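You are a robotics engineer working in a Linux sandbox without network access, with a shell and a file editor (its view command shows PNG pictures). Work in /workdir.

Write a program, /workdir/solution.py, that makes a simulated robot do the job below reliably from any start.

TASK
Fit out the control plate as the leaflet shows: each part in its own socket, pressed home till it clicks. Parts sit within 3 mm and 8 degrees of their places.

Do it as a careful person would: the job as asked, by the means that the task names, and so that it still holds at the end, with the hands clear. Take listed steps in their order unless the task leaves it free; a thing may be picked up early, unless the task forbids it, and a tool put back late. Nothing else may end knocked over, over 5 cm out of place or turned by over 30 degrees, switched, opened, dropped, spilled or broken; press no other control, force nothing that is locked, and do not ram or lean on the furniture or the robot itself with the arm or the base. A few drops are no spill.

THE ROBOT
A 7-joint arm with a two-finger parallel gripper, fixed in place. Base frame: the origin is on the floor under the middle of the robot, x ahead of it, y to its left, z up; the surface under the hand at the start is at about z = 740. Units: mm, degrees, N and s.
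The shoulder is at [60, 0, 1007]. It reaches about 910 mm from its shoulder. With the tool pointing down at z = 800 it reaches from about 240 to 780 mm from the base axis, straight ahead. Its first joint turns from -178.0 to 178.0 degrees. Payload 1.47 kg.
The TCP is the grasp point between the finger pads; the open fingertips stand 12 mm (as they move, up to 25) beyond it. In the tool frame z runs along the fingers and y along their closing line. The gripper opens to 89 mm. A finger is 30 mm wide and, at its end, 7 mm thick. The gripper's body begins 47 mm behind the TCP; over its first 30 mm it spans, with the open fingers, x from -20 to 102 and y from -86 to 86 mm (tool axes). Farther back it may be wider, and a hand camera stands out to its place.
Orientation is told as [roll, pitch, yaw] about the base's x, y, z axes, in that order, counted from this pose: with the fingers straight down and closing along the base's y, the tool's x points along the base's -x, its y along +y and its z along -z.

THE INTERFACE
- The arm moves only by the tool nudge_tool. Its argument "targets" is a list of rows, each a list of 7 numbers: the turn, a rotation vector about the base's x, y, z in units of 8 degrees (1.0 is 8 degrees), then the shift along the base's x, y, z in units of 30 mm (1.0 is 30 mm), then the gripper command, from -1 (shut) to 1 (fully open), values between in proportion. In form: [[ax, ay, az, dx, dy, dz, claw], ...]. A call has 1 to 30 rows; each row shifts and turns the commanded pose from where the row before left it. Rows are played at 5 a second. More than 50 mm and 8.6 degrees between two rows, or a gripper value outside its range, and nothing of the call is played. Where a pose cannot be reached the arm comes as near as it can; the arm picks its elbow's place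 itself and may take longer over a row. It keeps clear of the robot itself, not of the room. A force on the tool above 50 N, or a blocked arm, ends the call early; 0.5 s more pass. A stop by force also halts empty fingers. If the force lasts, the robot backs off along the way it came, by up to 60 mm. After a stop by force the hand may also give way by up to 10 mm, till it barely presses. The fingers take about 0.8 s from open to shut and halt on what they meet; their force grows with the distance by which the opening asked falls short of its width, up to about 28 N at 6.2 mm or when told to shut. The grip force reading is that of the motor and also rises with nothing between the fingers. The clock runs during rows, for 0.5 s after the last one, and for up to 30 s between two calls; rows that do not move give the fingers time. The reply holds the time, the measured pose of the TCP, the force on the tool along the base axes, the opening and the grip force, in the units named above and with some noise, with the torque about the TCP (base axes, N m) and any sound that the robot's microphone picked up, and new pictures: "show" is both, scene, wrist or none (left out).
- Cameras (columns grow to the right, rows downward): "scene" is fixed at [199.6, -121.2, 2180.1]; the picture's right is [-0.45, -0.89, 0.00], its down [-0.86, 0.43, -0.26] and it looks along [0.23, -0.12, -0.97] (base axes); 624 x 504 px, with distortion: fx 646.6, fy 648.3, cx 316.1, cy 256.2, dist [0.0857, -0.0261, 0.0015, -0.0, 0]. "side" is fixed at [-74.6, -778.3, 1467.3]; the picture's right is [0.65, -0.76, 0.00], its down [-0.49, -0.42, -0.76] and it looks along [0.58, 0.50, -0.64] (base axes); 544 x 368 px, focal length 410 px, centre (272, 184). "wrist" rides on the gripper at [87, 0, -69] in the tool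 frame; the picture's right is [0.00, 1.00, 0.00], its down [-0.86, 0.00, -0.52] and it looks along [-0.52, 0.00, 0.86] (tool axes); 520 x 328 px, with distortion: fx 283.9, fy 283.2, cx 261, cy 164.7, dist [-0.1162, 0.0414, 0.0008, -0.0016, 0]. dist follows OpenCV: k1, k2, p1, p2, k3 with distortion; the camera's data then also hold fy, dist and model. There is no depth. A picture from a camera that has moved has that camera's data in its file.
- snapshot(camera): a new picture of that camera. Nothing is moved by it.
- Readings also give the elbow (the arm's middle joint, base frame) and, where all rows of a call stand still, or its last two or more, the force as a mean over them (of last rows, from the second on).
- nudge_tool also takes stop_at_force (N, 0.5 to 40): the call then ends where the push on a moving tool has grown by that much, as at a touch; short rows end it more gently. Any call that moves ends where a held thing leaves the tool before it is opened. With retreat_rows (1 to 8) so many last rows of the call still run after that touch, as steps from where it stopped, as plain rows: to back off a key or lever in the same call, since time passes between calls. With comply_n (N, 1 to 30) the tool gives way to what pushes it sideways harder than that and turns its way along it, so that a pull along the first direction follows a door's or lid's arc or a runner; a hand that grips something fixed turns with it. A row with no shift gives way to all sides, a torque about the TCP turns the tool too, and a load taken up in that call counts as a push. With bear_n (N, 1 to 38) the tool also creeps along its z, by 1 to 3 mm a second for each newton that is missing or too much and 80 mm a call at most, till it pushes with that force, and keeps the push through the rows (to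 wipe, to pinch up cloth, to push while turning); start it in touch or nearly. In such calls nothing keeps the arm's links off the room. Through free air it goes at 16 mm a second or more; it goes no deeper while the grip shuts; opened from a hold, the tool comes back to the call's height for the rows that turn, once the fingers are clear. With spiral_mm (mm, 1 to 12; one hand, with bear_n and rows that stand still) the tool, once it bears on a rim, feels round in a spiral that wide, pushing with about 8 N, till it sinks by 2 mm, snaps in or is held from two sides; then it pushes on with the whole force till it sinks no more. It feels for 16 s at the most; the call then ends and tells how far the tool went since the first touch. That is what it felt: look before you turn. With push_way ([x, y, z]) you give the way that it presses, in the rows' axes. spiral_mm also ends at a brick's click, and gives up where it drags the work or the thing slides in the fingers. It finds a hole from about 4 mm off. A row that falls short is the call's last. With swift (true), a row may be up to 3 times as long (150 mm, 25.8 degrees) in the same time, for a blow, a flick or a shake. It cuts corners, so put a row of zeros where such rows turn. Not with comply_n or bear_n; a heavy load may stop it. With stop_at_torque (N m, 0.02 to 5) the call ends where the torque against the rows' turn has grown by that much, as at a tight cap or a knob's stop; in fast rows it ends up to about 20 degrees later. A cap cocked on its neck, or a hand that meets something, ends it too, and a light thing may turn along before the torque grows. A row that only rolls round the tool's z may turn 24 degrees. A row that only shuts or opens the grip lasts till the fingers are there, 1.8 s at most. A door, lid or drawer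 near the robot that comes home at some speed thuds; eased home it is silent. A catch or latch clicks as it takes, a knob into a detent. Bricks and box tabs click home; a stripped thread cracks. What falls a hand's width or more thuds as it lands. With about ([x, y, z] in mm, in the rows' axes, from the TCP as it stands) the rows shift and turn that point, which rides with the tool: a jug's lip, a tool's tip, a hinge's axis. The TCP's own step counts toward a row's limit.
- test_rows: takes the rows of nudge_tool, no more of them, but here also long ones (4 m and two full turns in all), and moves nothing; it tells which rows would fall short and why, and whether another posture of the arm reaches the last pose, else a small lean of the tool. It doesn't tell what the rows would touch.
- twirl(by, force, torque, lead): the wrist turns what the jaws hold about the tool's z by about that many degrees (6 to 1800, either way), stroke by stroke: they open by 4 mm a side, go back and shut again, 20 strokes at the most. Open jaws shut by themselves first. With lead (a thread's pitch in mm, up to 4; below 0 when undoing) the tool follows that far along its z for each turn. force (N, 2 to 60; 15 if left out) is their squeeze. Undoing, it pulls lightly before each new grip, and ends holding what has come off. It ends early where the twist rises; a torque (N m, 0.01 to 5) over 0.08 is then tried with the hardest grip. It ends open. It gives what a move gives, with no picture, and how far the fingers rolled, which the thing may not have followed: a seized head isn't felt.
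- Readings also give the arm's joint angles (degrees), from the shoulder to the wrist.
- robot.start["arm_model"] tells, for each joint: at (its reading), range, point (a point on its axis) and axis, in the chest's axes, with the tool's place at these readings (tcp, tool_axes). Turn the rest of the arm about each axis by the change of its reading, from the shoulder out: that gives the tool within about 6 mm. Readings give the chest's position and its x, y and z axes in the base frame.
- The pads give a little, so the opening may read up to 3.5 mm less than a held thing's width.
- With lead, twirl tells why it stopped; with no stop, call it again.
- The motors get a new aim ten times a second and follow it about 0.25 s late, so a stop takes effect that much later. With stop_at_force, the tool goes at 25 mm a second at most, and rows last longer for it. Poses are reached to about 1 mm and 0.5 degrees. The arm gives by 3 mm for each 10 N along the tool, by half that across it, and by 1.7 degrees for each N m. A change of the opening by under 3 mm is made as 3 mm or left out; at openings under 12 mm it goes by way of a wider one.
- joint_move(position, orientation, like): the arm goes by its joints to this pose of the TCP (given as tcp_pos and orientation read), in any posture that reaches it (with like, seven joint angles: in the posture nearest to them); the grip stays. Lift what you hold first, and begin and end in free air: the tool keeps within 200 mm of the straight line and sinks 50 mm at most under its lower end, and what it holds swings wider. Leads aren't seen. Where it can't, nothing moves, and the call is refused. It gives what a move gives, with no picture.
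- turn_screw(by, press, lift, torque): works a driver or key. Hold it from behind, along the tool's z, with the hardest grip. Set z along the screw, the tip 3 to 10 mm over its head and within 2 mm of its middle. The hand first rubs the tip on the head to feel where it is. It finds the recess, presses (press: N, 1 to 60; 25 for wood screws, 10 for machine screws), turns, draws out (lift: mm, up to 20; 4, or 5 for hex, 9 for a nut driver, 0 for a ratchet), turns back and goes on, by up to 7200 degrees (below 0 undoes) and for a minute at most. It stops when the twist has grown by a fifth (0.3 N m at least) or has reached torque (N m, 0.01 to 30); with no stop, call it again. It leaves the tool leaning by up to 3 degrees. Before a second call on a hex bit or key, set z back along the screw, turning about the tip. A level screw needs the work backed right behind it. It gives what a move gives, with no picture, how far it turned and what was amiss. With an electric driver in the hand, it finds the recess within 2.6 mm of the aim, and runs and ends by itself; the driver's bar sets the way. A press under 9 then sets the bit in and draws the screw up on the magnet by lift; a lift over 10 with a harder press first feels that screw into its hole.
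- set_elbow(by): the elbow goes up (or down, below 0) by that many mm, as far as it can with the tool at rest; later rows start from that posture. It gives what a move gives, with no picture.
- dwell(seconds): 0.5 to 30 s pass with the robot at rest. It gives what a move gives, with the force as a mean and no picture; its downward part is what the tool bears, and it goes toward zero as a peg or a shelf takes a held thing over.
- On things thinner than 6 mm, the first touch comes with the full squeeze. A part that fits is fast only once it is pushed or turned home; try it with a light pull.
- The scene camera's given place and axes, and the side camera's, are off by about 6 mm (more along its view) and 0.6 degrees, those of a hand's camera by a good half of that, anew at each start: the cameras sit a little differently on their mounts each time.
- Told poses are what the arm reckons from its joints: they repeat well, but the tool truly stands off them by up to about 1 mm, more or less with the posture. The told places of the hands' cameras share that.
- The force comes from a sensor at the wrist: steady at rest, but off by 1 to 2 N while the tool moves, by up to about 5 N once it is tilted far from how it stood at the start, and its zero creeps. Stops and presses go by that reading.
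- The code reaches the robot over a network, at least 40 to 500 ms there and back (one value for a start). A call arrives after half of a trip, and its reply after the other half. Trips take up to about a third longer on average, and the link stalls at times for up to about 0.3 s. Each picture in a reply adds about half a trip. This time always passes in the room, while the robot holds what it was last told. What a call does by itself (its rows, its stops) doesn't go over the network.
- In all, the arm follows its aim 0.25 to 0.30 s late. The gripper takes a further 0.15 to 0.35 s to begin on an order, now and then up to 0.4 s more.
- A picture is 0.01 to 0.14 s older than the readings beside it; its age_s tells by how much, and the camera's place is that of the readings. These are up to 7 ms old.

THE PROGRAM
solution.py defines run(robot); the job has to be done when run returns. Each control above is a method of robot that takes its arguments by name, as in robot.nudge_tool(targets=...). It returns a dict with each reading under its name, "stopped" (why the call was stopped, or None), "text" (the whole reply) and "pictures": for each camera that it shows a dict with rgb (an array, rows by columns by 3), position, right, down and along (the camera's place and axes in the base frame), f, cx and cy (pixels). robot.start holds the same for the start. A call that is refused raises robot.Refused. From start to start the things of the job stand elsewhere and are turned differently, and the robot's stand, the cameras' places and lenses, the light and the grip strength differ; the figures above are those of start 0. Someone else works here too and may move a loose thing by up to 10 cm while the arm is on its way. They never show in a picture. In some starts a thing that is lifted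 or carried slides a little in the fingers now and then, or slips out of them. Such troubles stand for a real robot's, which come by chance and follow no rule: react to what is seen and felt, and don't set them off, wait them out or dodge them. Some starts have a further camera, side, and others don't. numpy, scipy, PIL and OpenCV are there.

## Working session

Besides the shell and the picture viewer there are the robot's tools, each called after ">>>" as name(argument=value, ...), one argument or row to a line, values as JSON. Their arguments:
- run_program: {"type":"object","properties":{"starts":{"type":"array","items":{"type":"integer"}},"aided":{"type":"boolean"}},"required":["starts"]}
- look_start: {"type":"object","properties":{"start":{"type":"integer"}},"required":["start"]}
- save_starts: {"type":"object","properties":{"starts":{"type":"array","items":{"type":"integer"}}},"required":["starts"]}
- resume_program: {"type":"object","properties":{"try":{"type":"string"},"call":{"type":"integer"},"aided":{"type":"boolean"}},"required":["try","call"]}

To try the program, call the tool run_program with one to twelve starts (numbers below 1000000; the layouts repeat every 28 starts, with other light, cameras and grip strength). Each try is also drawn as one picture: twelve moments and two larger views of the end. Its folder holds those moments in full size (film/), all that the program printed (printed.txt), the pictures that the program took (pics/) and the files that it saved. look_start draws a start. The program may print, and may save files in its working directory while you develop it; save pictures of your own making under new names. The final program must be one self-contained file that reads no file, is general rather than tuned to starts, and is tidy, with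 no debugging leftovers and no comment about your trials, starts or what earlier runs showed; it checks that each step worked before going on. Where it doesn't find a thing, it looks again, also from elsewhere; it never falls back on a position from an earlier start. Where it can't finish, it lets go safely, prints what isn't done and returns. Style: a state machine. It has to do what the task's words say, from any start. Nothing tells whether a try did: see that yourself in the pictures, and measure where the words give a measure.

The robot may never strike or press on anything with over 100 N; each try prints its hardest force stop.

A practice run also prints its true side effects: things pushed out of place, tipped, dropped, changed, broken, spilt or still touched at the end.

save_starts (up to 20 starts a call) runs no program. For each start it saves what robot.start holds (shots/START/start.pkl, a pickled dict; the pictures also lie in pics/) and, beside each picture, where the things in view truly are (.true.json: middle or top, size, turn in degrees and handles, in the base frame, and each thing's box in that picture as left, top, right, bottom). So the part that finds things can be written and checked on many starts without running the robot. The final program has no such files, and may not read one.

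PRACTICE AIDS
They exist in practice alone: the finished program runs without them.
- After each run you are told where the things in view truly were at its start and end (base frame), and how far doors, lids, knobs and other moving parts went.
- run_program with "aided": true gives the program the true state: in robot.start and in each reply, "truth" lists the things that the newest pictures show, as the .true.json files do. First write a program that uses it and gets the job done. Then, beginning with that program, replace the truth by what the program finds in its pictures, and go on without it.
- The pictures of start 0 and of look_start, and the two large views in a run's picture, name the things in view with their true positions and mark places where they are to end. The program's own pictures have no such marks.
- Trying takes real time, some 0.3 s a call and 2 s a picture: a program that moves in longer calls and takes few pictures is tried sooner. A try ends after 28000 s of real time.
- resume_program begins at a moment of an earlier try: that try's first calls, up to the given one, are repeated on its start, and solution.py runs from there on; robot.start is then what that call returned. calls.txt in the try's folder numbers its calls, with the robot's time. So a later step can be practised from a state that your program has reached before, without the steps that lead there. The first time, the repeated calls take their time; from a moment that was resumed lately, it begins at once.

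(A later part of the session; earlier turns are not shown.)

```bash
cd /workdir && cat src/i_find.py
```

```text
# ------------------------------------------------------------------ finding things in pictures

ON_BENCH = (6, 6, 0.3, 0.2, 0.2, 10)
ANYHOW = (4, 4, 4, 10, 10, 10)


def silhouettes(view, boxes, grow=0.0):
    """The pixels that boxes cover."""
    mask = np.zeros((view.height, view.width), np.uint8)
    for at, halves in boxes:
        local = apply(inverse(view.pose) @ at, shell(-halves - grow, halves + grow, 45))
        local = local[(local[:, 2] > 5) & (np.hypot(local[:, 0], local[:, 1]) < 3 * local[:, 2])]
        if len(local) > 2:
            cv2.fillConvexPoly(mask, cv2.convexHull(view.pixels(local).round().astype(np.int32)), 1)
    return mask > 0


def scenery_likeness(view, scenery):
    """How well each pixel agrees with what the (model, pose) pairs would show at or next to it."""
    grid = np.stack(np.meshgrid(np.arange(0.5, view.width, 2), np.arange(0.5, view.height, 2)), -1)
    paints = trace(view, scenery, grid.reshape(-1, 2))[2].reshape(grid.shape[:2]).astype(np.uint8)
    paints = cv2.resize(paints, (view.width, view.height), interpolation=cv2.INTER_NEAREST)
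    alike = np.zeros(paints.shape)
    for paint in np.unique(paints):
        near = cv2.dilate((paints == paint).astype(np.uint8), np.ones((3, 3))) > 0
        seen = view.tone[near]
        alike[near] = np.maximum(alike[near], likeness(seen, PAINT_RGB[paint], 0.35, 1.1) if paint else bench_likeness(seen))
    return alike


class Sight:
    """A view in which things are sought by their colours, against the bench or the scenery given.
    The fingers, and the boxes given, hide part of it."""

    def __init__(self, view, hiding=(), grow=1.5, scenery=None):
        self.view, self.layers = view, {}
        hidden = silhouettes(view, hiding, grow)
        for model, at in view.screens:
            for corners, _ in model.pieces:
                outline = cv2.convexHull(view.project(apply(at, corners)).round().astype(np.int32))
                cv2.fillConvexPoly(hidden.view(np.uint8), outline, 1)
        self.shown = 1 - cv2.dilate(hidden.astype(np.float32), np.ones((3, 3)))
        self.ground = bench_likeness(view.tone) if scenery is None else scenery_likeness(view, scenery)
        self.stack = np.dstack([view.tone, self.ground]).astype(np.float32)

    def likeness(self, seen, paint, darkest, brightest):
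        """As `likeness`, allowing for a strong colour that is brighter than the camera can tell."""
        rgb = PAINT_RGB[paint]
        clipped = np.minimum(rgb, 255 * PAINT_RGB[0] / self.view.bench)
        clipped = np.where(rgb.min(-1, keepdims=True) < 110, clipped, rgb)
        alike = likeness(seen, rgb, darkest, brightest)
        return alike if (clipped == rgb).all() else np.maximum(alike, likeness(seen, clipped, 0.85, 1.15))

    def layer(self, paint):
        """How much more each pixel looks like a paint than like the background."""
        if paint not in self.layers:
            darkest = 0.9 if PAINTS[paint] == "clear" else 0.8 * shade(paint, 0)
            self.layers[paint] = (self.likeness(self.view.tone, paint, darkest, 1.2) - self.ground) * self.shown
        return self.layers[paint]

    def blobs(self, model, bench):
        """Patches that have a model's colours and about its size: (pixel, area, place on the bench)."""
        _, _, paints, areas = model.skin
        shares = np.bincount(paints, areas) / areas.sum()
        own = np.max([self.layer(paint) for paint in np.flatnonzero(shares > 0.03)], axis=0) > 0.3
        main = self.layer(shares.argmax()) > 0.3
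        if PAINTS[shares.argmax()] == "clear":
            own |= self.layer(PAINTS.index("white")) > 0.3
        own = cv2.morphologyEx(own.astype(np.uint8), cv2.MORPH_CLOSE, np.ones((3, 3)))
        own = cv2.morphologyEx(own, cv2.MORPH_OPEN, np.ones((3, 3)))
        count, labels, stats, centres = cv2.connectedComponentsWithStats(own, connectivity=4)
        size = np.sort(model.high - model.low)
        places = self.view.on_plane(centres, bench + size[0] / 2)
        local = apply(inverse(self.view.pose), places)
        area = stats[:, 4] * local[:, 2] ** 3 / np.linalg.norm(local, axis=1) / self.view.f.prod()
        good = (area > 0.25 * size[0] * size[1]) & (area < 2.4 * size[1] * size[2]) & (np.arange(count) > 0)
        good &= np.bincount(labels[main], minlength=count) > 0.15 * stats[:, 4]
        return [(centres[k], stats[k, 4], places[k]) for k in np.flatnonzero(good)]

    def spread(self, model, poses):
        """For each pose and point of the skin: its pixel, its shade, the area it shows with,
        and how much it differs from the bench."""
        points, normals, paints, areas = model.skin
        relative = inverse(self.view.pose) @ poses
        local = points @ relative[:, :3, :3].transpose(0, 2, 1) + relative[:, None, :3, 3]
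        facing = -(normals @ relative[:, :3, :3].transpose(0, 2, 1) * local).sum(2)
        shown = areas * np.maximum(facing, 0) * self.view.f.prod() / np.maximum(local[..., 2], 20) ** 3
        eyes = np.einsum("pij,pi->pj", poses[:, :3, :3], self.view.pose[:3, 3] - poses[:, :3, 3]) - model.middle
        shown *= model.in_sight[(eyes @ SIDES.T).argmax(1)]
        light = shade(paints, poses[:, 2, :3] @ normals.T)
        differs = np.where((paints == PAINTS.index("clear")) & (light < 0.85), 0.15, 1.0)
        return self.view.pixels(local), light, shown, differs

    def agreement(self, model, pixels, light, shown, differs, blob_area=0):
        """From 0 to 1: how well the picture's colours bear out each pose."""
        seen, paints = self.view.sample(pixels, self.stack), model.skin[2]
        visible = self.view.sample(pixels, self.shown) * self.view.inside(pixels)
        alike = self.likeness(seen, paints, 0.8 * self.view.light * light ** 1.6, np.minimum(1.35 * light, 1.2))
        if paints[0] == PAINTS.index("clear"):
            alike = np.maximum(alike, 0.8 * self.likeness(seen, PAINTS.index("white"), 0.8, 1.2))
        gain = (shown * visible * differs * (alike - 0.7 * seen[..., 3])).sum(1)
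        return gain / np.maximum((shown * differs * (0.3 + 0.7 * visible)).sum(1), blob_area + 1e-6)

    def score(self, model, poses, whole=False):
        """The agreement for each pose; if `whole`, a pose that covers less of the picture scores less."""
        pixels, light, shown, differs = self.spread(model, np.array(poses))
        return self.agreement(model, pixels, light, shown, differs, whole * (shown * differs).sum(1).max())

    def poses_on(self, thing, blob, rests, room, step=10):
        """The poses in which a thing may make a blob, with their scores, the best first."""
        centre, area, place = blob
        poses = np.array([room.resting(thing.model, place[:2], turn(Z, yaw) @ rest) for rest in rests
                          for yaw in range(0, thing.alike if rest[2, 2] > 0.9 else 360, step)])
        pixels, light, shown, differs = self.spread(thing.model, poses)
        weights = (shown * differs)[..., None]
        offset = centre - (pixels * weights).sum(1) / weights.sum(1)
        nudges = 0.06 * np.sqrt(area) * np.array([(0, 0), (1, 1), (1, -1), (-1, 1), (-1, -1)])
        scores = np.array([self.agreement(thing.model, pixels + (offset + n)[:, None], light, shown, differs, area)
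                           for n in nudges])
        for at, shift in zip(poses, offset + nudges[scores.argmax(0)]):
            middle = apply(at, thing.model.middle)
            at[:3, 3] += self.view.on_plane(self.view.project(middle) + shift, middle[2]) - middle
        return [(scores[:, k].max(), poses[k]) for k in np.argsort(-scores.max(0))]


class Chart:
    """The bench from above, pieced together from views."""

    CELL = 5.0

    def __init__(self, sights, bench):
        self.sights, self.bench = sights, bench
        self.cells = np.stack(np.meshgrid(np.arange(120, 1100, self.CELL), np.arange(-950, 950, self.CELL),
                                          indexing="ij"), -1)
        seen, shown = self.gather(0)
        votes = (shown & (seen[..., 3] > 0.5)).sum(0)
        self.clear = cv2.morphologyEx((votes > 0).astype(np.uint8), cv2.MORPH_OPEN, np.ones((3, 3)))
        self.clear = cv2.morphologyEx(self.clear, cv2.MORPH_CLOSE, np.ones((3, 3)))
        _, labels, stats, _ = cv2.connectedComponentsWithStats(self.clear, connectivity=4)
        rows, columns = np.nonzero(labels == 1 + stats[1:, 4].argmax())
        corners = cv2.boxPoints(cv2.minAreaRect(np.column_stack([columns, rows]).astype(np.float32)))
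        self.top = cv2.fillConvexPoly(np.zeros_like(self.clear), corners.round().astype(np.int32), 1)
        self.on_top = cv2.distanceTransform(np.pad(self.top, 1), cv2.DIST_L2, 3)[1:-1, 1:-1] * self.CELL
        self.tall = np.zeros_like(self.clear)

    def gather(self, height, sights=None):
        """What each view shows of the cells at a height over the bench, and whether it shows them."""
        points = np.dstack([self.cells, np.full(self.cells.shape[:2], self.bench + height)])
        seen, shown = [], []
        for sight in sights or self.sights:
            local = apply(inverse(sight.view.pose), points)
            pixels = sight.view.pixels(local)
            seen.append(sight.view.sample(pixels, sight.stack))
            shown.append(sight.view.inside(pixels) & (local[..., 2] > 0) & (sight.view.sample(pixels, sight.shown) > 0.9))
        return np.array(seen), np.array(shown)

    def cell(self, places):
        index = np.round((places[..., :2] - self.cells[0, 0]) / self.CELL).astype(int)
        return tuple(np.clip(index, 0, np.array(self.top.shape) - 1).T)

    def inland(self, places):
        """How far places are from the bench's edge."""
        return self.on_top[self.cell(places)]

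    def holds(self, place):
        """Whether a place is on the bench and not under something tall."""
        return self.inland(place) > self.CELL and not self.tall[self.cell(place)]

    def plate_poses(self, model):
        """Where the plate, with bare bench around it, matches the views best."""
        seen, shown = self.gather(16)
        weights = shown * np.array([0.15 if s.view.tool is None else 1 for s in self.sights])[:, None, None]
        picture = (seen[..., :3] * weights[..., None]).sum(0) / (weights.sum(0)[..., None] + 1e-6) * (1, 3, 3)
        picture = cv2.GaussianBlur(picture.astype(np.float32), (0, 0), 1)
        grid = np.stack(np.meshgrid(*[np.arange(-38, 39) * self.CELL] * 2, [-1e5], indexing="ij"), -1)[:, :, 0]
        found = []
        for yaw in range(0, 360, 5):
            at = flat_pose(0, 0, 0, yaw)
            face = model.cast(at, 1e5 * Z, unit(grid.reshape(-1, 3)))[1].reshape(grid.shape[:2])
            pattern = PAINT_TONES[np.where(face < 0, 0, model.paints[face])] * np.float32((1, 3, 3))
            mask = (np.abs(grid @ at[:3, :2]) < (158, 103)).all(2).astype(np.float32)
            match = cv2.matchTemplate(picture, cv2.GaussianBlur(pattern, (0, 0), 1), cv2.TM_CCOEFF_NORMED, mask=mask)
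            match[(self.on_top[38:-38, 38:-38] < 70) | ~(match < 1)] = -1
            for _ in range(2):
                _, best, _, (column, row) = cv2.minMaxLoc(match)
                found.append((best, flat_pose(*self.cells[row + 38, column + 38], self.bench, yaw)))
                cv2.circle(match, (column, row), 20, -1, -1)
        self.found = sorted(found, key=lambda item: -item[0])  #dbg
        return [at for _, at in sorted(found, key=lambda item: -item[0])]

    def fixture_poses(self, fixture):
        """Where a fixture's paint covers the bench over its width, with bare bench before and beside it."""
        seen, shown = self.gather(0)
        painted = (likeness(seen, PAINT_RGB[PAINTS.index(fixture.paint)], 0.4, 1.25) * shown).sum(0) / (shown.sum(0) + 1e-6)
        picture = ((painted + 0.3 - 1.3 * self.clear) * self.top).astype(np.float32)
        grid = np.stack(np.meshgrid(*[np.arange(-52, 53) * self.CELL] * 2, indexing="ij"), -1)
        found = []
        for yaw in range(-60, 61, 3):
            x, y = (grid @ turn(Z, yaw)[:2, :2]).transpose(2, 0, 1)
            inside, near = ((x > -rim) & (x < 90) & (np.abs(y) < fixture.width / 2 + rim) for rim in (0, 25))
            match = cv2.filter2D(picture, -1, (2.0 * inside - near) / near.sum(), borderType=cv2.BORDER_CONSTANT)
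            _, best, _, (column, row) = cv2.minMaxLoc(match)
            found.append((best, flat_pose(*self.cells[row, column], self.bench, yaw)))
        self.found = sorted(found, key=lambda item: -item[0])  #dbg
        return [at for _, at in sorted(found, key=lambda item: -item[0])]

    def tall_boxes(self, sights):
        """Boxes around any large thing on the bench that is not hidden from the sights."""
        blocked = (self.on_top > 10) & (self.clear == 0) & self.gather(0, sights)[1].any(0)
        core = cv2.morphologyEx(blocked.astype(np.uint8), cv2.MORPH_OPEN, np.ones((15, 15)))
        blocked = cv2.morphologyEx(blocked.astype(np.uint8), cv2.MORPH_OPEN, np.ones((6, 6)), anchor=(2, 2))
        self.tall = blocked & cv2.dilate(core, np.ones((15, 15)))
        found = []
        for row in range(0, len(self.tall) - 2, 3):
            edges = np.flatnonzero(np.diff(self.tall[row:row + 3].max(0), prepend=0, append=0))
            for a, b in edges.reshape(-1, 2):
                middle = (self.cells[row, a] + self.cells[row + 2, b - 1]) / 2
                found.append((pose((*middle, self.bench + 135)), np.array([1.5 * self.CELL, (b - a) * self.CELL / 2, 135])))
        return found

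    def spots(self):
        """Places on the bare bench, well away from its edges."""
        return self.cells[::3, ::3][((self.on_top > 60) & (self.clear > 0))[::3, ::3]]


def sightings(thing, sights, room):
    """Where the views may show a thing lying as usual: (score, pose), the best first."""
    found = []
    for sight in sights:
        for blob in sight.blobs(thing.model, room.bench):
            if room.chart.holds(blob[2]):
                score, at = sight.poses_on(thing, blob, [thing.lies], room)[0]
                score = max(score, 0) * (0.75 if sight.view.tool is None else 1)
                found.append((score, blob[1] * score ** 3, at, apply(at, thing.model.middle)))
    groups = []
    for score, detail, at, middle in sorted(found, key=lambda item: -item[1]):
        group = next((g for g in groups if np.linalg.norm(g[2] - middle) < 25), None)
        if group is None:
            groups.append(([score], at, middle))
        else:
            group[0].append(score)
    scored = [(max(scores) + 0.1 * min(sum(scores) - max(scores), 1.5), at) for scores, at, _ in groups]
    return sorted(scored, key=lambda item: -item[0])


def assign(things, sights, room, least=0.3):
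    """Shares out the sightings among the things so that they agree best."""
    places, options = [], {}
    for row, thing in enumerate(things):
        for score, at in sightings(thing, sights, room):
            middle = apply(at, thing.model.middle)[:2]
            column = next((k for k, place in enumerate(places) if np.linalg.norm(place - middle) < 25), len(places))
            places += [middle] * (column == len(places))
            options.setdefault((row, column), (score, at))
    scores = np.zeros((len(things), len(places) + 1))
    for cell, (score, _) in options.items():
        scores[cell] = score if score > least else 0
    for row, column in zip(*linear_sum_assignment(scores, maximize=True)):
        if scores[row, column]:
            things[row].at = options[row, column][1]
            things[row].score = scores[row, column]  #dbg


def find_plate(room, views):
    """The best fit of the plate, with what is fitted on it, to the views."""
    model = room.assembly()
    guesses = [room.plate] * (room.plate is not None)
    for at in room.chart.plate_poses(model):
        if len(guesses) < 4 and all(np.greater(gap(at, other), (20, 10)).any() for other in guesses):
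            guesses.append(at)
    return max((fit(model, at, views, (10, 10, 2, 0.1, 0.1, 4), (5, 3, 1.5), spacing=4) for at in guesses),
               key=lambda found: found.support)


def find_fixtures(room, views):
    """Places the leaflet and the bins, in the end by the hand's camera alone."""
    for fixture in room.fixtures:
        found = max((fit(fixture.model, at, views, (10, 10, 0.1, 0.01, 0.01, 3), (8, 5, 3), spacing=5)
                     for at in room.chart.fixture_poses(fixture)[:3]), key=lambda found: found.support)
        near = fit(fixture.model, found.pose, [view for view in views if view.tool is not None],
                   (2, 2, 0.1, 0.01, 0.01, 0.5), (5, 3, 1.5), spacing=5)
        fixture.dbg = (room.chart.found[0], found, near)  #dbg
        if max(found.support, near.support) > 0.25:
            fixture.at = near.pose


def locate_plate(view, room):
    """The fit of the plate to one near view, which takes out the arm's error in that posture."""
    return fit(PLATE, room.plate, [view], (1.5, 1.5, 0.6, 0.1, 0.1, 0.3), (3, 1.5, 1), spacing=3,
               around=[(part.model, part.at) for part in room.fitted()])


def take_stock(room, views):
    """Enters in the room the loose things and the obstacles that views from high above show."""
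    def unexplained():
        return [Sight(view, room.fixed_boxes() + [thing.box() for thing in room.known()]) for view in views]

    find_fixtures(room, views)
    assign([holder for holder in room.holders if holder.at is None], unexplained(), room, 0.45)
    card = next(part for part in room.parts if not part.stands)
    if card.at is None and not card.dropped and room.holders[0].at is not None:
        card.at = room.holders[0].at @ pose(CARD_IN_BLOCK)
    sights = unexplained()
    room.chart.tall_boxes(sights)
    assign([part for part in room.parts if part.at is None and (part.stands or part.dropped)], sights, room)
    room.strangers = room.chart.tall_boxes(unexplained())


@dataclass
class Found:
    pose: np.ndarray
    support: float
    colour: float

    @property
    def merit(self):
        return self.support + self.colour

    @property
    def convincing(self):
        return self.support > 0.4 and self.colour > 0.3 and self.merit > 1.0


def same_turn(thing, a, b, within=25):
    """Whether two poses of a thing have, as far as can be seen, the same orientation."""
    return any(gap(a @ pose(rotation=turn(Z, spin)), b)[1] < within for spin in range(0, 360, thing.alike))


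def colour_scores(model, poses, sights, whole=False):
    return np.mean([sight.score(model, poses, whole) for sight in sights], axis=0)


def varied(thing, at, shifts, turns):
    """Poses made by shifting a thing and turning it about its middle."""
    middle = apply(at, thing.model.middle)
    return [pose(middle + shift, spin) @ pose(-middle) @ at for shift in shifts for spin in turns]


def nearby(thing, at):
    shifts = [(dx, dy, 0) for dx in range(-8, 9, 4) for dy in range(-8, 9, 4)]
    return varied(thing, at, shifts, [turn(Z, spin) for spin in (0, -8, 8)])


def rolled_up(part, at):
    """The pose of a round part that lies on its side, rolled till its usual side is upward."""
    if part.axis is None or abs(at[2, :3] @ part.axis) > 0.9:
        return at
    options = [at @ pose(part.model.middle, turn(part.axis, roll)) @ pose(-part.model.middle) for roll in range(360)]
    return max(options, key=lambda option: option[2, :3] @ (Z if part.axis is X else X))


def read_key(part, at, sights):
    """The pose turned about the part's own axis to agree with its label or pointer, where these show."""
    views = [sight.view for sight in sights if unit(sight.view.pose[:3, 3] - at[:3, 3]) @ at[:3, 2] > 0.55]
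    if views and part.letters is not None:
        inked, blank = (sum(view.sample(view.project(apply(at, part.letters * (1, side, 1))), view.tone)[:, 0].mean()
                            for view in views) for side in (1, -1))
        read_key.margin = blank - inked  #dbg
        return at @ pose(rotation=turn(Z, 180 * (inked > blank + 0.03)))
    if views and part.axis is Z and part.alike == 360:
        turned = [at @ pose(rotation=turn(Z, spin)) for spin in range(0, 360, 4)]
        at = turned[colour_scores(part.model, turned, sights).argmax()]
        return fit(part.model, at, views, (0.5, 0.5, 0.3, 0.2, 0.2, 10), (2, 1.2, 1), at[:3, :3], 1.2).pose
    return at


def refine(part, at, sights, spread=ON_BENCH, axes=np.eye(3), around=(), widths=(5, 2.5, 1.2)):
    """Fits a part's edges from a rough pose, and judges the result."""
    found = fit(part.model, at, [sight.view for sight in sights], spread, widths, axes, 1.8, around)
    return Found(found.pose, found.support, colour_scores(part.model, [found.pose], sights)[0])


def distinct(part, guesses, options, count, apart=6, turned=25):
    """Adds to the guesses the best of the scored options that differ from them."""
    options = sorted(options, key=lambda option: -option[0])
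    for score, at in options:
        if len(guesses) >= count or score < max(0.2, options[0][0] - 0.2):
            break
        middle = apply(at, part.model.middle)
        if not any(np.linalg.norm(apply(other, part.model.middle) - middle) < apart and same_turn(part, at, other, turned)
                   for other in guesses):
            guesses.append(at)
    return guesses


def tumbles(part, sights, room, blobs):
    """Rough poses, with their scores, of a part that lies anyhow on other things and makes one of the blobs."""
    model, random = part.model, np.random.default_rng(0)
    turns = Rotation.random(900, random_state=0).as_matrix()

    def scored(middles, rotations):
        poses = np.array([pose(middle - rotation @ model.middle, rotation) for middle, rotation in zip(middles, rotations)])
        return poses, colour_scores(model, poses, sights, whole=True)

    places = np.array([view.on_plane(pixel, room.bench + height) for view, pixel in blobs for height in range(8, 90, 7)])
    if not len(places):
        return []
    merit = scored(np.repeat(places, 12, axis=0), np.tile(turns[:12], (len(places), 1, 1)))[1].reshape(-1, 12).mean(1)
    first = places[merit.argmax()]
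    second = places[np.where(np.linalg.norm(places - first, axis=1) > 30, merit, -1).argmax()]
    poses, scores = scored(np.repeat([first, second], len(turns), axis=0), np.tile(turns, (2, 1, 1)))
    for size in (1, 0.7, 0.4):
        best = np.repeat(poses[np.argsort(-scores)[:30]], 20, axis=0) if size == 1 else np.repeat(poses, 20, axis=0)
        noise = size * random.normal(size=(len(best), 6)) * (np.arange(len(best)) % 20 > 0)[:, None]
        poses, scores = scored(best[:, :3, :3] @ model.middle + best[:, :3, 3] + 3 * noise[:, :3],
                               Rotation.from_rotvec(0.15 * noise[:, 3:]).as_matrix() @ best[:, :3, :3])
        kept = scores.reshape(-1, 20).argmax(1) + np.arange(0, len(scores), 20)
        poses, scores = poses[kept], scores[kept]
    return list(zip(scores, poses))


def locate(part, sights, room, reach):
    """The best pose for a part within reach of where it was, with a liking for the expected one.
    One that was dropped may lie on other things, which takes two views to tell."""
    scenery = room.scenery(part) if part.dropped else ()
    close = nearby(part, part.at)
    guesses = [part.at, close[colour_scores(part.model, close, sights).argmax()]]
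    if not part.stands:
        guesses += [at @ pose(rotation=turn(Z, 180)) for at in guesses]
    rests = [rest for rest in part.rests() if part.stands or abs(rest[2, 2]) < 0.5]
    blobs = [(sight, blob) for sight in sights for blob in sight.blobs(part.model, room.bench)
             if np.linalg.norm(blob[2][:2] - part.at[:2, 3]) < reach]
    options = [option for sight, blob in blobs for option in sight.poses_on(part, blob, rests, room)]
    results = [refine(part, at, sights, around=scenery) for at in distinct(part, guesses, options, 13)]
    if part.dropped and len(sights) > 1:
        seat = room.plate @ part.seat
        guesses = [shifted(seat, Z * part.depth * share) @ pose(rotation=turn(Z, spin))
                   for share in (0.3, 1) for spin in (0, 180) if gap(seat, part.at)[0] < reach]
        options = tumbles(part, sights, room, [(sight.view, blob[0]) for sight, blob in blobs])
        results += [refine(part, at, sights, ANYHOW, around=scenery, widths=(5, 3, 2, 1.2))
                    for at in guesses + distinct(part, [], options, 10, 5, 18)]

    def liking(found):
        usual = found.pose[2, :3] @ part.lies[2] > 0.9 and not part.dropped
        expected = part.known and same_turn(part, found.pose, part.at)
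        lowest, level = apply(found.pose, part.model.hull)[:, 2].min() - room.bench, np.abs(found.pose[2, :3]).max() > 0.9999
        return (found.merit + 0.15 * usual + 0.1 * expected - 0.04 * (found.pose[2, 2] < -0.9)
                + 0.08 * (level and abs(lowest) < 1) + 0.05 * min(lowest + 2, 0))

    results.sort(key=liking, reverse=True)
    locate.results = results  #dbg
    results[0].pose = rolled_up(part, read_key(part, results[0].pose, sights))
    return results[0]


def confirm(part, sight, room):
    """The part's pose where it is still about where it was measured, else the best one around there."""
    found = refine(part, part.at, [sight], (2, 2, 0.3, 0.2, 0.2, 3), around=room.scenery(part) if part.dropped else (),
                   widths=(3, 1.5, 1))
    locate.results = [found]  #dbg
    if found.convincing and found.support > 0.55 or (part.dropped and found.support > 0.45 and found.colour > 0.2):
        return Found(read_key(part, found.pose, [sight]), max(found.support, 0.55), max(found.colour, 0.55))
    return locate(part, [sight], room, 130)


def locate_in_hand(part, at, sight, room, jarred):
    """The pose of a held part, which may have slid along the pads or turned between them. One view
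    tells small slides poorly, so the part is taken to sit as it did, unless it was `jarred` or clearly does not."""
    def fitted(guess, along, pitch):
        return refine(part, guess, [sight], (2.5, 0.3, along, 0.3, pitch, 0.4), axes, [(PLATE, room.plate)], (4, 2.5, 1.5, 1))

    axes = sight.view.tool[:3, :3]
    shifts = [axes @ (dx, 0, dz) for dx in range(-12, 13, 3) for dz in range(-9, 16, 3)]
    poses = varied(part, at, shifts, [turn(axes[:, 1], pitch) for pitch in range(-32, 33, 8)])
    guesses = distinct(part, [at], list(zip(sight.score(part.model, poses), poses)), 9, 3.5, 9)
    firm, slid = fitted(at, 0.06, 0.15), fitted(at, 2, 0.15)
    results = [(0.08 * (gap(firm.pose, at)[0] < 1), firm), (0.04, slid)] + [(0, fitted(guess, 2, 4)) for guess in guesses]
    return max(results, key=lambda result: result[0] * (not jarred) + 1.4 * result[1].support + 0.6 * result[1].colour
               - 0.007 * sum(gap(result[1].pose, at)))[1]


def seating(part, seat, sights, room):
    """How high a part stands over its seat and how far it leans, with the fit that tells so."""
    around = [(PLATE, room.plate)] + [(other.model, other.at) for other in room.fitted() if other is not part]
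    results = [refine(part, shifted(seat, Z * height), sights, (0.5, 0.5, 3, 3, 3, 1.5), around=around, widths=(4, 2, 1))
               for height in (0, 3.5, part.depth)]
    found = max(results, key=lambda found: found.merit - 0.01 * (found.pose[2, 3] - seat[2, 3]))
    return found.pose[2, 3] - seat[2, 3], angle_between(found.pose[:3, 2] if part.axis is not X else
                                                        np.cross(found.pose[:3, 0], seat[:3, 1]), Z), found


def notice_moves(room, view, without):
    """Updates the things that a view shows elsewhere than they were; tells whether there were any."""
    def covered(thing):
        pixels = view.project(apply(thing.at, thing.model.skin[0]))
        return (view.sample(pixels[None], sight.shown) * view.inside(pixels)).mean() < 0.6

    sight = Sight(view, room.fixed_boxes() + [without.box()])
    loose = [thing for thing in room.known(without) if thing.stands and not thing.fitted]
    unseen = [thing for thing in loose if sight.score(thing.model, nearby(thing, thing.at)).max() < 0.35]
    rest = Sight(view, room.fixed_boxes() + [thing.box() for thing in room.known() if thing not in unseen], 5)
    moved = False
    for thing in unseen:
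        for score, at in sightings(thing, [rest], room)[:1]:
            if score > (0.8 if covered(thing) else 0.62) and 6 < np.linalg.norm(at[:2, 3] - thing.at[:2, 3]) < 125:
                log("  noticed", thing.name, at[:3, 3] - thing.at[:3, 3], score)  #dbg
                thing.at, thing.known, moved = at, False, True
    return moved
```

```bash
cd /workdir && cat src/d_view.py src/e_model.py src/f_things.py
```

```text
# ------------------------------------------------------------------ colours and pictures
# Each picture is balanced so that the bench has the colour below; the paints are those of upward faces.

PAINT = {
    "bench": (120, 150, 160), "black": (48, 47, 44), "hole": (10, 10, 10), "finger": (20, 20, 20),
    "steel": (178, 177, 168), "grey": (150, 148, 148), "white": (236, 238, 231), "ivory": (228, 226, 208),
    "metal": (178, 183, 181), "clear": (164, 180, 181), "board": (45, 110, 58), "blue": (52, 90, 175),
    "orange": (238, 150, 55), "yellow": (238, 216, 74), "green": (84, 186, 100), "brown": (128, 77, 52),
    "red": (205, 42, 33), "brass": (180, 150, 75), "red glass": (205, 42, 33), "green glass": (40, 155, 67),
    "paper": (200, 196, 182), "red hollow": (90, 15, 12), "green hollow": (15, 66, 26),
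}
PAINTS = list(PAINT)
PAINT_RGB = np.array(list(PAINT.values()), float)
COLOUR_AXES = np.array([[0.30, 0.50, 0.20], [1.0, -1.0, 0.0], [0.5, 0.5, -1.0]], np.float32)
PAINT_COLOURS = PAINT_RGB @ COLOUR_AXES.T


def tone(rgb):
    """Colours as a logarithmic brightness and two tints that shadows hardly change."""
    mean = rgb.mean(-1, keepdims=True)
    return np.concatenate([np.log(mean + 15), rgb @ COLOUR_AXES[1:].T / (mean + 25)], -1).astype(np.float32)


PAINT_TONES = tone(PAINT_RGB)


def shade(paint, upward):
    """How bright a face is, against one that looks straight up."""
    side = 0.38 + 0.28 * PAINT_RGB.mean(1)[paint] / 255
    return side + (1 - side) * np.maximum(upward, 0)


def likeness(seen, rgb, darkest, brightest):
    """From 0 to 1: how well tones agree with a colour that is lit between two shades."""
    level, tint = rgb.mean(-1), tone(rgb)[..., 1:]
    strength, hue = np.linalg.norm(tint, axis=-1), unit(tint)
    off = seen[..., 1:3] - tint
    slack = 0.04 + 2.5 / (level + 10)
    misfit = ((off * hue).sum(-1) / (slack + 0.25 * strength)) ** 2
    misfit += ((off[..., 0] * hue[..., 1] - off[..., 1] * hue[..., 0]) / (slack + 0.12 * strength)) ** 2
    beyond = np.maximum(np.log(level * darkest + 15) - seen[..., 0], seen[..., 0] - np.log(level * brightest + 15))
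    misfit += (np.maximum(beyond, 0) / (0.08 + 12 / (level + 10))) ** 2
    return 1 / (1 + (misfit / 3) ** 2)


def bench_likeness(seen):
    misfit = ((seen[..., 1:3] - PAINT_TONES[0, 1:]) ** 2).sum(-1) / 0.05 ** 2
    level = seen[..., 0] - PAINT_TONES[0, 0]
    misfit += (np.maximum(level - 0.1, 0) / 0.08) ** 2 + (np.minimum(level + 0.7, 0) / 0.15) ** 2
    return 1 / (1 + (misfit / 3) ** 2)


class View:
    """A picture with its camera. The hand's camera is placed from the tool's pose,
    and `mount` corrects that place. `bench` is the bench's colour in an earlier picture.
    `screens` are the models in front of what is sought, and `light` is how much of it the fingers may leave."""

    def __init__(self, picture, tool=None, mount=np.eye(4), bench=None):
        self.rgb = np.asarray(picture["rgb"])
        self.height, self.width = self.rgb.shape[:2]
        self.f = np.array([picture["f"], picture.get("fy") or picture["f"]], float)
        self.centre = np.array([picture["cx"], picture["cy"]], float)
        self.dist = np.zeros(5) if picture.get("dist") is None else np.asarray(picture["dist"], float)
        axes = np.column_stack([picture["right"], picture["down"], picture["along"]])
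        self.told = pose(picture["position"], Rotation.from_matrix(axes).as_matrix())
        self.tool = tool
        if tool is not None:
            self.told[:3, 3] = apply(tool, CAMERA_PLACE)
        self.pose = self.told @ mount
        smooth = cv2.GaussianBlur(self.rgb.astype(np.float32), (0, 0), 0.5)
        self.bench = self.bench_colour(smooth, bench)
        balanced = (smooth * (PAINT_RGB[0] / self.bench)).astype(np.float32)
        self.colour = balanced @ COLOUR_AXES.T
        glare = np.clip((smooth.min(2, keepdims=True) - 225) / 20, 0, 1)
        self.tone = tone(cv2.GaussianBlur(np.minimum(balanced, 250) * (1 - glare) + 245 * glare, (0, 0), 0.6))
        self.screens, self.light = [], 1.0

    def bench_colour(self, image, guess):
        colours = image[::3, ::3].reshape(-1, 3)
        if guess is None:
            ahead = self.project([(x, y, NOMINAL_BENCH) for x in range(280, 760, 8) for y in range(-500, 500, 8)])
            colours = self.sample(ahead[self.inside(ahead)], image)
            cyan = -tone(colours)[:, 1:].sum(1)
            guess = np.median(colours[(cyan > np.percentile(cyan, 60)) & (cyan < np.percentile(cyan, 90))], axis=0)
        for _ in range(2):
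            seen = tone(colours * (PAINT_RGB[0] / guess))
            alike = (np.abs(seen - PAINT_TONES[0]) < (0.5, 0.045, 0.045)).all(1)
            if alike.mean() > 0.06:
                guess = np.percentile(colours[alike], 58, axis=0)
        return guess

    def bend(self, n):
        k1, k2, p1, p2, k3 = self.dist
        x, y = n[..., 0], n[..., 1]
        r = np.minimum(x * x + y * y, 1.6)
        return np.stack([x * k + 2 * p1 * x * y + p2 * (r + 2 * x * x),
                         y * k + p1 * (r + 2 * y * y) + 2 * p2 * x * y], -1)

    def pixels(self, local):
        """Where points given in the camera's frame show."""
        return self.bend(local[..., :2] / np.maximum(local[..., 2:], 1.0)) * self.f + self.centre

    def project(self, points):
        return self.pixels(apply(inverse(self.pose), points))

    def rays(self, pixels):
        wanted = (np.asarray(pixels, float) - self.centre) / self.f
        n = wanted.copy()
        for _ in range(7):
            n += wanted - self.bend(n)
        return unit(np.concatenate([n, np.ones_like(n[..., :1])], -1)) @ self.pose[:3, :3].T

    def on_plane(self, pixels, z):
        rays = self.rays(pixels)
        return self.pose[:3, 3] + rays * (z - self.pose[2, 3]) / np.minimum(rays[..., 2:], -1e-3)

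    def inside(self, pixels, border=0):
        return ((pixels >= border) & (pixels <= np.array([self.width, self.height]) - 1 - border)).all(-1)

    def sample(self, pixels, image=None):
        image = self.colour if image is None else image
        p = np.asarray(pixels, np.float32)
        rows = p.reshape(len(p), -1, 2)
        out = cv2.remap(image, rows, None, cv2.INTER_LINEAR, borderMode=cv2.BORDER_REPLICATE)
        return out.reshape(p.shape[:-1] + image.shape[2:])
# ------------------------------------------------------------------ solid models and their fit to pictures

def block(x, y, z, bevel=0.0):
    """The corners of a box over three ranges, with bevelled edges."""
    low, high = np.array([x, y, z], float).T
    corners = np.array(list(itertools.product((-1, 1), repeat=3)))
    if not bevel:
        return (low + high) / 2 + corners * (high - low) / 2
    return np.vstack([(low + high) / 2 + corners * ((high - low) / 2 - bevel * (1 - axis)) for axis in np.eye(3)])


def span(middle, size):
    return middle - size / 2, middle + size / 2


def lathe(x, y, profile, sides=24):
    """The corners of a round solid with an upright axis, from (radius, height) pairs."""
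    a = np.arange(sides) * 2 * np.pi / sides
    return np.vstack([np.column_stack([x + r * np.cos(a), y + r * np.sin(a), z + 0 * a]) for r, z in profile])


def prism(outline, z):
    return np.array([(x, y, h) for h in z for x, y in outline], float)


def all_round(count):
    """Directions spread evenly over the sphere."""
    k = np.arange(count) + 0.5
    z, angle = 1 - 2 * k / count, 2.39996 * k
    return np.column_stack([np.sqrt(1 - z * z) * np.cos(angle), np.sqrt(1 - z * z) * np.sin(angle), z])


SIDES = all_round(600)


class Model:
    """A thing as a union of convex pieces, each given as (corners, paint)."""

    def __init__(self, pieces):
        self.pieces = pieces
        self.corners = np.vstack([p[0] for p in pieces])
        planes, paints, edges, self.first_face, base = [], [], [], [], 0
        for corners, paint in pieces:
            hull = ConvexHull(corners)
            same = np.abs(hull.equations[:, None] - hull.equations[None]).max(2) < 1e-5
            kept, face = np.unique(same.argmax(1), return_inverse=True)
            face = face + len(planes)
            self.first_face.append(len(planes))
            planes.extend(hull.equations[kept])
            paints.extend([PAINTS.index(paint)] * len(kept))
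            for i, (triangle, neighbours) in enumerate(zip(hull.simplices, hull.neighbors)):
                for k, j in enumerate(neighbours):
                    if face[i] < face[j]:
                        edges.append((*(np.delete(triangle, k) + base), face[i], face[j]))
            base += len(corners)
        self.planes, self.paints, self.edges = np.array(planes), np.array(paints), np.array(edges)
        self.first_face.append(len(planes))
        self.low, self.high = self.corners.min(0), self.corners.max(0)
        self.middle = (self.low + self.high) / 2
        self.balls = np.array([(*p[0].mean(0), np.linalg.norm(p[0] - p[0].mean(0), axis=1).max()) for p in pieces])
        self.hull = self.corners[ConvexHull(self.corners).vertices]

    def skin(self):
        """Points on the outer surface: their places, normals, paints and the areas they stand for.
        A small white mark counts for more than its area."""
        random, found = np.random.default_rng(0), []
        hulls = [ConvexHull(corners) for corners, _ in self.pieces]
        total = sum(hull.area for hull in hulls)
        for hull, (corners, paint) in zip(hulls, self.pieces):
            area = hull.area * (5 if paint == "white" and hull.volume < 20 else 1)
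            count = int(14 + 460 * area / total)
            a, b, c = corners[hull.simplices].transpose(1, 0, 2)
            areas = np.cumsum(np.linalg.norm(np.cross(b - a, c - a), axis=1))
            k = np.searchsorted(areas, (np.arange(count) + 0.5) / count * areas[-1])
            share = random.dirichlet(np.ones(3), count)
            points, normals = np.einsum("ij,jik->ik", share, [a[k], b[k], c[k]]), hull.equations[k, :3]
            probes = np.column_stack([points + 0.04 * normals, np.ones(count)])
            bare = np.all([(probes @ other.equations.T).max(1) > 0 for other in hulls], axis=0)
            found.append(np.column_stack([points, normals, np.tile((PAINTS.index(paint), area / count), (count, 1))])[bare])
        found = np.vstack(found)
        return found[:, :3], found[:, 3:6], found[:, 6].astype(int), found[:, 7]

    def in_sight(self):
        """For each of the SIDES, which points of the skin show from there."""
        rays = self.skin[0] - (self.middle + 300 * SIDES[:, None])
        return np.array([self.cast(np.eye(4), self.middle + 300 * side, unit(ray))[0] > np.linalg.norm(ray, axis=1) - 1
                         for side, ray in zip(SIDES, rays)])

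    def box(self, at):
        return at @ pose(self.middle), (self.high - self.low) / 2

    def boxes(self, at):
        return [(at @ pose((c.min(0) + c.max(0)) / 2), np.ptp(c, axis=0) / 2)
                for c, _ in self.pieces if np.ptp(c, axis=0).min() > 1]

    def cast(self, at, origin, rays):
        """How far each ray goes till it meets the model at this pose, and which face it meets."""
        origin, rays = apply(inverse(at), origin), rays @ at[:3, :3]
        depth, face = np.full(len(rays), np.inf), np.full(len(rays), -1)
        to_balls = self.balls[:, :3] - origin
        near = (to_balls ** 2).sum(1)[:, None] - (to_balls @ rays.T) ** 2 < self.balls[:, 3:] ** 2
        heights = self.planes[:, :3] @ origin + self.planes[:, 3]
        for k in np.flatnonzero(near.any(1)):
            a, b = self.first_face[k:k + 2]
            chosen = np.flatnonzero(near[k])
            slope = self.planes[a:b, :3] @ rays[chosen].T + 1e-12
            reach = -heights[a:b, None] / slope
            entries = np.where(slope < 0, reach, -np.inf)
            entry = entries.max(0)
            hit = (entry < np.where(slope > 0, reach, np.inf).min(0)) & (entry > 0) & (entry < depth[chosen])
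            depth[chosen[hit]] = entry[hit]
            face[chosen[hit]] = a + entries[:, hit].argmax(0)
        return depth, face


def trace(view, things, pixels):
    """What the pixels show of the (model, pose) pairs: depth, which thing, paint and normal."""
    rays = view.rays(pixels)
    depth, which = np.full(len(rays), np.inf), np.full(len(rays), -1)
    paint, normal = np.zeros(len(rays), int), np.tile(Z, (len(rays), 1))
    for k, (model, at) in enumerate(things):
        d, face = model.cast(at, view.pose[:3, 3], rays)
        hit = d < depth
        depth[hit], which[hit], paint[hit] = d[hit], k, model.paints[face[hit]]
        normal[hit] = model.planes[face[hit], :3] @ at[:3, :3].T
    return depth, which, paint, normal


class Outline:
    """Points on a model's visible edges in a view, and the picture's edges across each of them."""

    def __init__(self, model, at, view, reach, spacing=2.5, around=()):
        eye = apply(inverse(at), view.pose[:3, 3])
        facing = model.planes[:, :3] @ eye + model.planes[:, 3] > 0
        e = model.edges
        sharp = (model.planes[e[:, 2], :3] * model.planes[e[:, 3], :3]).sum(1) < 0.85
        e = e[(facing[e[:, 2]] != facing[e[:, 3]]) | (facing[e[:, 2]] & sharp)]
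        a, b = model.corners[e[:, 0]], model.corners[e[:, 1]]
        lengths = np.linalg.norm(view.project(apply(at, a)) - view.project(apply(at, b)), axis=1).clip(0, 900)
        total = np.cumsum(lengths)
        marks = np.arange(spacing / 2, total[-1], spacing)
        k = np.searchsorted(total, marks)
        self.ends, self.share = e[k, :2], (1 - (total[k] - marks) / lengths[k])[:, None]
        self.local = a[k] + (b[k] - a[k]) * self.share
        self.points = apply(at, self.local)
        self.pixels = view.project(self.points)
        self.along = unit(view.project(self.points + 0.2 * unit(b - a)[k] @ at[:3, :3].T) - self.pixels)
        self.keep(view.inside(self.pixels, 4) & (apply(inverse(view.pose), self.points)[:, 2] > 20))
        if len(self.points):
            self.judge(model, at, view, around)
        self.view = view
        if len(self.points):
            self.search(view, reach)

    def keep(self, chosen):
        for name, value in list(vars(self).items()):
            setattr(self, name, value[chosen])

    def judge(self, model, at, view, around):
        """Keeps the points that are in sight and part two unlike surfaces."""
        self.across = self.along @ np.array([[0, 1.0], [-1, 0]])
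        probes = self.pixels + np.array([0, -1.3, 1.3])[:, None, None] * self.across
        things = [(model, at), *view.screens, *around]
        depth, which, paint, normal = trace(view, things, probes.reshape(-1, 2))
        colour = (PAINT_COLOURS[paint] * shade(paint, normal[:, 2])[:, None]).reshape(3, -1, 3)
        depth, which, paint, normal = (v.reshape(3, len(self.points), *v.shape[1:]) for v in (depth, which, paint, normal))
        distance = np.linalg.norm(self.points - view.pose[:3, 3], axis=1)
        crease = paint[1] == paint[2]
        unlike = ~crease | ((normal[1] * normal[2]).sum(1) < 0.85)
        hidden = (depth[0] < distance - 0.6) | ((which > 0) & (depth < distance - 3)).any(0)
        self.step = colour[2] - colour[1]
        contrast = np.linalg.norm(self.step, axis=1)
        self.trust = np.where(crease, 0.3, np.clip(contrast / 50, 0.5, 1))
        self.sureness = np.where(crease, 0.3, np.clip(contrast / 70, 0, 0.95)) * view.light
        self.keep(unlike & ~hidden & (which[1:] == 0).any(0))

    def search(self, view, reach):
        """Finds the steps of colour along each point's normal: their places and strengths."""
        s = np.arange(-reach - 1, reach + 1.01, 0.5)
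        line = self.pixels[:, None] + s[:, None] * self.across[:, None]
        profile = sum(view.sample(line + t * self.along[:, None]) for t in (-1, 0, 1)) / 3
        slope = profile[:, 2:] - profile[:, :-2]
        size = np.linalg.norm(slope, axis=2) + 1e-6
        agree = (slope @ unit(self.step)[:, :, None])[..., 0] / size
        left, mid, right = size[:, :-2], size[:, 1:-1], size[:, 2:]
        peak = (mid > left) & (mid >= right)
        self.places = s[2:-2] + 0.25 * (left - right) / np.minimum(left - 2 * mid + right, -1e-6) * peak
        strength = mid ** 2 / (mid ** 2 + 7.0 ** 2) * np.sqrt(mid / mid.max(1, keepdims=True))
        self.strengths = peak * strength * (1 - self.sureness[:, None] * np.clip(0.7 - agree[:, 1:-1], 0, 1))
        self.gradient = np.column_stack(
            [((view.project(self.points + 0.1 * axis) - self.pixels) * self.across).sum(1) for axis in np.eye(3)]) / 0.1

    def pull(self, moved, width):
        """For each point, moved by so many pixels: how far it is drawn on, and how firmly."""
        off = self.places - moved[:, None]
        weights = self.strengths * np.exp(-0.5 * (off / width) ** 2)
        total = weights.sum(1)
        return (weights * off).sum(1) / (total + 1e-9), self.trust * total / (total + 0.15)

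    def support(self, width=0.9):
        """For each point, how well the picture bears it out."""
        return (self.strengths * np.exp(-0.5 * (self.places / width) ** 2)).max(1)

    def lever(self, frame):
        """How each point's offset changes with a small motion along and about this frame's axes."""
        g = self.gradient @ frame[:3, :3]
        return np.hstack([g, np.cross(apply(inverse(frame), self.points), g)])


@dataclass
class Fit:
    pose: np.ndarray
    support: float
    points: int


def small_motion(t):
    return np.concatenate([t[:3, 3], np.radians(turn_vector(t[:3, :3]))])


def stiffness(spread):
    return 1 / np.concatenate([spread[:3], np.radians(spread[3:])]) ** 2


def rate(model, at, views, spacing=2.5, around=()):
    outlines = [o for o in (Outline(model, at, v, 2, spacing, around) for v in views) if len(o.points)]
    trust = sum(o.trust.sum() for o in outlines)
    return Fit(at, sum(o.trust @ o.support() for o in outlines) / (trust + 3), sum(len(o.points) for o in outlines))


def fit(model, guess, views, spread, widths=(4, 2, 1), axes=np.eye(3), spacing=2.5, around=()):
    """Moves a model till its edges lie on those in the views. `spread` tells how far the guess
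    may be off along and about `axes` (mm, degrees), `widths` how far each round searches (pixels)."""
    frame, moved, prior = pose(apply(guess, model.middle), axes), np.zeros(6), stiffness(spread)
    at = guess
    for width in widths:
        outlines = [Outline(model, at, v, np.ceil(2.2 * width + 1), spacing, around) for v in views]
        outlines = [o for o in outlines if len(o.points)]
        levers = [o.lever(shifted(frame, axes @ moved[:3])) for o in outlines]
        step = np.zeros(6)
        for w in np.geomspace(width, 0.6 * width, 7):
            matrix, vector = np.diag(prior), -prior * (moved + step)
            for outline, lever in zip(outlines, levers):
                off, firmness = outline.pull(lever @ step, w)
                matrix += (lever.T * firmness) @ lever
                vector += lever.T @ (firmness * off)
            step += np.linalg.solve(matrix, vector)
        moved += step
        at = frame @ twist(moved) @ inverse(frame) @ guess
    return rate(model, at, views, spacing, around)


def fit_mount(model, at, views, mount, widths=(6, 4, 2.5, 1.5, 1, 1)):
    """Fits the place of the hand's camera together with the pose of a model that lies level."""
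    count = 12 + 3 * len(views)
    prior = np.concatenate([stiffness((4, 4, 4, 0.6, 0.6, 0.6)), stiffness((30, 30, 8, 0.1, 0.1, 10)),
                            np.full(count - 12, 1 / 0.06 ** 2)])
    state = np.concatenate([small_motion(mount), np.zeros(count - 6)])
    start = at
    for width in widths:
        outlines, levers = [], []
        for k, view in enumerate(views):
            outline = Outline(model, at, view, np.ceil(2.2 * width + 1), 4.0)
            if len(outline.points):
                lever = np.zeros((len(outline.points), count))
                lever[:, :6], lever[:, 6:12] = -outline.lever(view.pose), outline.lever(at)
                lever[:, 12 + 3 * k:15 + 3 * k] = -outline.gradient
                outlines.append(outline)
                levers.append(lever)
        step = np.zeros(count)
        for w in np.geomspace(width, 0.6 * width, 7):
            matrix, vector = np.diag(prior), -prior * (state + step)
            for outline, lever in zip(outlines, levers):
                off, firmness = outline.pull(lever @ step, w)
                matrix += (lever.T * firmness) @ lever
                vector += lever.T @ (firmness * off)
            step += np.linalg.solve(matrix, vector)
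        state += step
        mount, at = twist(state[:6]), start @ twist(state[6:12])
        for view, sway in zip(views, state[12:].reshape(-1, 3)):
            view.pose = shifted(view.told @ mount, sway)
    return mount, rate(model, at, views, 4.0)


def fingers_model(opening):
    tip, y = tip_reach(opening), opening / 2
    pad = block((-15.3, 15.3), (y, y + 7.3), (tip - 46, tip + 0.3))
    back = block((-8, 8), (y + 7, y + 15), (tip - 46, tip - 10))
    link = np.vstack([block((-16, 16), (y - 1, y + 18), (tip - 52, tip - 40)),
                      block((-16, 16), (12, 60 + 0.33 * opening), (-70, -50))])
    return Model([(piece * (1, side, 1), "finger") for side in (1, -1) for piece in (pad, back, link)])
# ------------------------------------------------------------------ the plate and its parts
# Sizes in mm. Each part's frame is parallel to the plate's when the part is fitted,
# and has its origin under the part's middle, at its lowest point.

SHEET = 9.4
RELAY_PINS = ((-6, -9), (6, -9), (-6, 9), (6, 9), (0, 2))
BOX_PINS = ((-13, 18), (13, 18), (-20, -18), (20, -18))
RELAY_BASES = {"orange": 38, "blue": 79, "yellow": 120}
HEADERS = {"green": (-108, 51), "brown": (-58, 30), "white": (-20, 23)}
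LAMPS = {"red": -28, "green": -66}
FUSE_ROWS = (-35.5, -60.5)
RELAY_LETTERS = np.array([(side * x, y, 40) for side in (1, -1) for x in (4.7, 5.3, 5.9) for y in (-1.6, -2.4, -3.2)])
CARD_IN_BLOCK = np.array([33.0, 0.0, 5.0])


def plate_model():
    def stand(x, y, width, depth, top, paint, bottom=SHEET):
        return block(span(x, width), span(y, depth), (bottom, top)), paint

    def hole(x, y, radius, z):
        return lathe(x, y, ((radius, z), (radius, z + 0.05)), 12), "hole"

    pieces = [stand(0, 0, 279.6, 169.6, SHEET, "steel", 6), stand(0, 0, 268, 13.6, 21, "grey"),
              stand(-118, 48, 35.4, 47.5, 43.8, "black"), stand(-118, 48, 24.2, 20, 43.9, "white", 43.8),
              stand(-58, 46, 62, 56, 21.5, "grey"), stand(-1, 46, 12, 55.8, 20.5, "blue"),
              stand(-1, 30, 2.5, 13, 20.55, "hole", 20.5), stand(-1, 54.5, 2.5, 28, 20.55, "hole", 20.5),
              stand(39, -48, 70, 58, 13.8, "black"), stand(125, -47, 23.6, 23.6, 18.5, "grey"),
              stand(125, -47, 5.6, 5.6, 29, "grey", 18.5)]
    pieces += [hole(-58 + x, 46 + y, 2.6, 21.5) for x, y in BOX_PINS]
    for paint, x in RELAY_BASES.items():
        pieces += [stand(x, 46, 26, 43.6, 23.5, "black"), stand(x, 27, 22, 4, 23.6, paint, 23.5)]
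        pieces += [hole(x + dx, 46 + dy, 1.95, 23.5) for dx, dy in RELAY_PINS]
    pieces += [stand(x, -50, length + 4, 18, 20.5, "black") for x, length in HEADERS.values()]
    for x, y in itertools.product((19, 59), FUSE_ROWS):
        pieces += [stand(x, y + side, 7.4, 2, 28.5, "brass", 17) for side in (-8.2, 8.2)]
    for paint, y in LAMPS.items():
        pieces += [(lathe(94, y, ((14, SHEET), (14, SHEET + 0.5))), paint),
                   (lathe(94, y, ((12, SHEET), (12, 17.4))), "black"),
                   (lathe(94, y, ((7.4, 17.4), (7.4, 24.6))), "white")]
    return Model(pieces)


def block_model(with_card):
    """The white block that the card stands in."""
    pockets = [(block(span(-12, 11), span(y, length), (12, 12.05)), "black") for y, length in ((55, 49), (0, 28), (-55, 21))]
    card = [(corners + CARD_IN_BLOCK, paint) for corners, paint in card_model().pieces[:5]]
    return Model([(block(span(0, 96), span(0, 148), (0, 12)), "ivory"), *pockets, *card * with_card])


def cradle_model():
    return Model([(block(span(0, 68), span(0, 76), (0, 8)), "ivory")])


def box_model():
    pins = [(lathe(x, y, ((0.8, 0), (2.1, 2), (2.1, 8.5)), 8), "brass") for x, y in BOX_PINS]
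    return Model([(block(span(0, 56), span(0, 52), (8.5, 54.5), 3), "black"),
                  (block(span(0, 42), span(9, 20), (54.5, 54.6)), "white"),
                  (lathe(0, -13, ((6, 54.5), (6, 56)), 16), "red"), *pins])


def card_model():
    return Model([(block(span(0, 12), span(0, 28), (37, 49.6), 1), "white"),
                  (block(span(0, 1.6), span(0, 52), (10.5, 48.5)), "board"),
                  (block(span(0, 12), span(0, 52), (7, 10.5), 0.5), "black"),
                  (block((0.8, 6), (4, 20), (14, 28.2), 0.6), "blue"),
                  (block((0.8, 4), (-20, -4), (14.6, 21.5)), "black"),
                  (block(span(0, 1.6), (-22, -10), (0, 7)), "brass"),
                  (block(span(0, 1.6), (-5, 22), (0, 7)), "brass")])


def relay_model(paint):
    pins = [(lathe(x, y, ((0.5, 0), (1.35, 1.7), (1.35, 7)), 8), "brass") for x, y in RELAY_PINS]
    return Model([(block(span(0, 22), span(0, 28), (7, 40), 1.5), paint),
                  (block(span(0, 17), span(0, 17), (40, 40.1)), "white"), *pins])


def plug_model(paint, length):
    def keyed(a, b, heights):
        return prism([(side * x, y) for side in (1, -1) for x, y in ((a, -b), (a, b - 3), (a - 3, b))], heights)

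    nose = np.vstack([keyed(length / 2 - 1.5, 5, (2, 8)), keyed(length / 2 - 2.5, 4, (0,))])
    poles = np.arange(4.5, length, 7) - length / 2
    screws = [(lathe(x, 1, ((2.3, 28), (2.3, 28.5)), 10), "metal") for x in poles]
    inlets = [(block(span(x, 4.4), (-8.05, -8), (16.2, 21.8)), "black") for x in poles]
    return Model([(block(span(0, length), span(0, 16), (8, 28), 1), paint), (nose, paint), *screws, *inlets])


def fuse_model():
    def lying(profile):
        return lathe(0, 0, profile)[:, [2, 0, 1]] + (0, 0, 7)

    caps = [(lying(((7, side * 15.4), (7, side * 24.6), (6, side * 25.5))), "metal") for side in (1, -1)]
    return Model([(lying(((6.85, -15.4), (6.85, 15.4))), "white"), *caps])


def cover_model():
    return Model([(block(span(0, 66), span(0, 53.8), (0, 26.3)), "clear")])


def lens_model(paint):
    return Model([(lathe(0, 0, ((10.95, 0), (10.95, 14.6), (8.5, 17.6))), f"{paint} glass"),
                  (lathe(0, 0, ((7.55, -0.05), (7.55, 0))), f"{paint} hollow")])


def knob_model():
    return Model([(lathe(0, 0, ((11.85, 0), (11.85, 17))), "black"),
                  (block(span(0, 2.2), (0.9, 10.25), (17, 17.85)), "white")])
```

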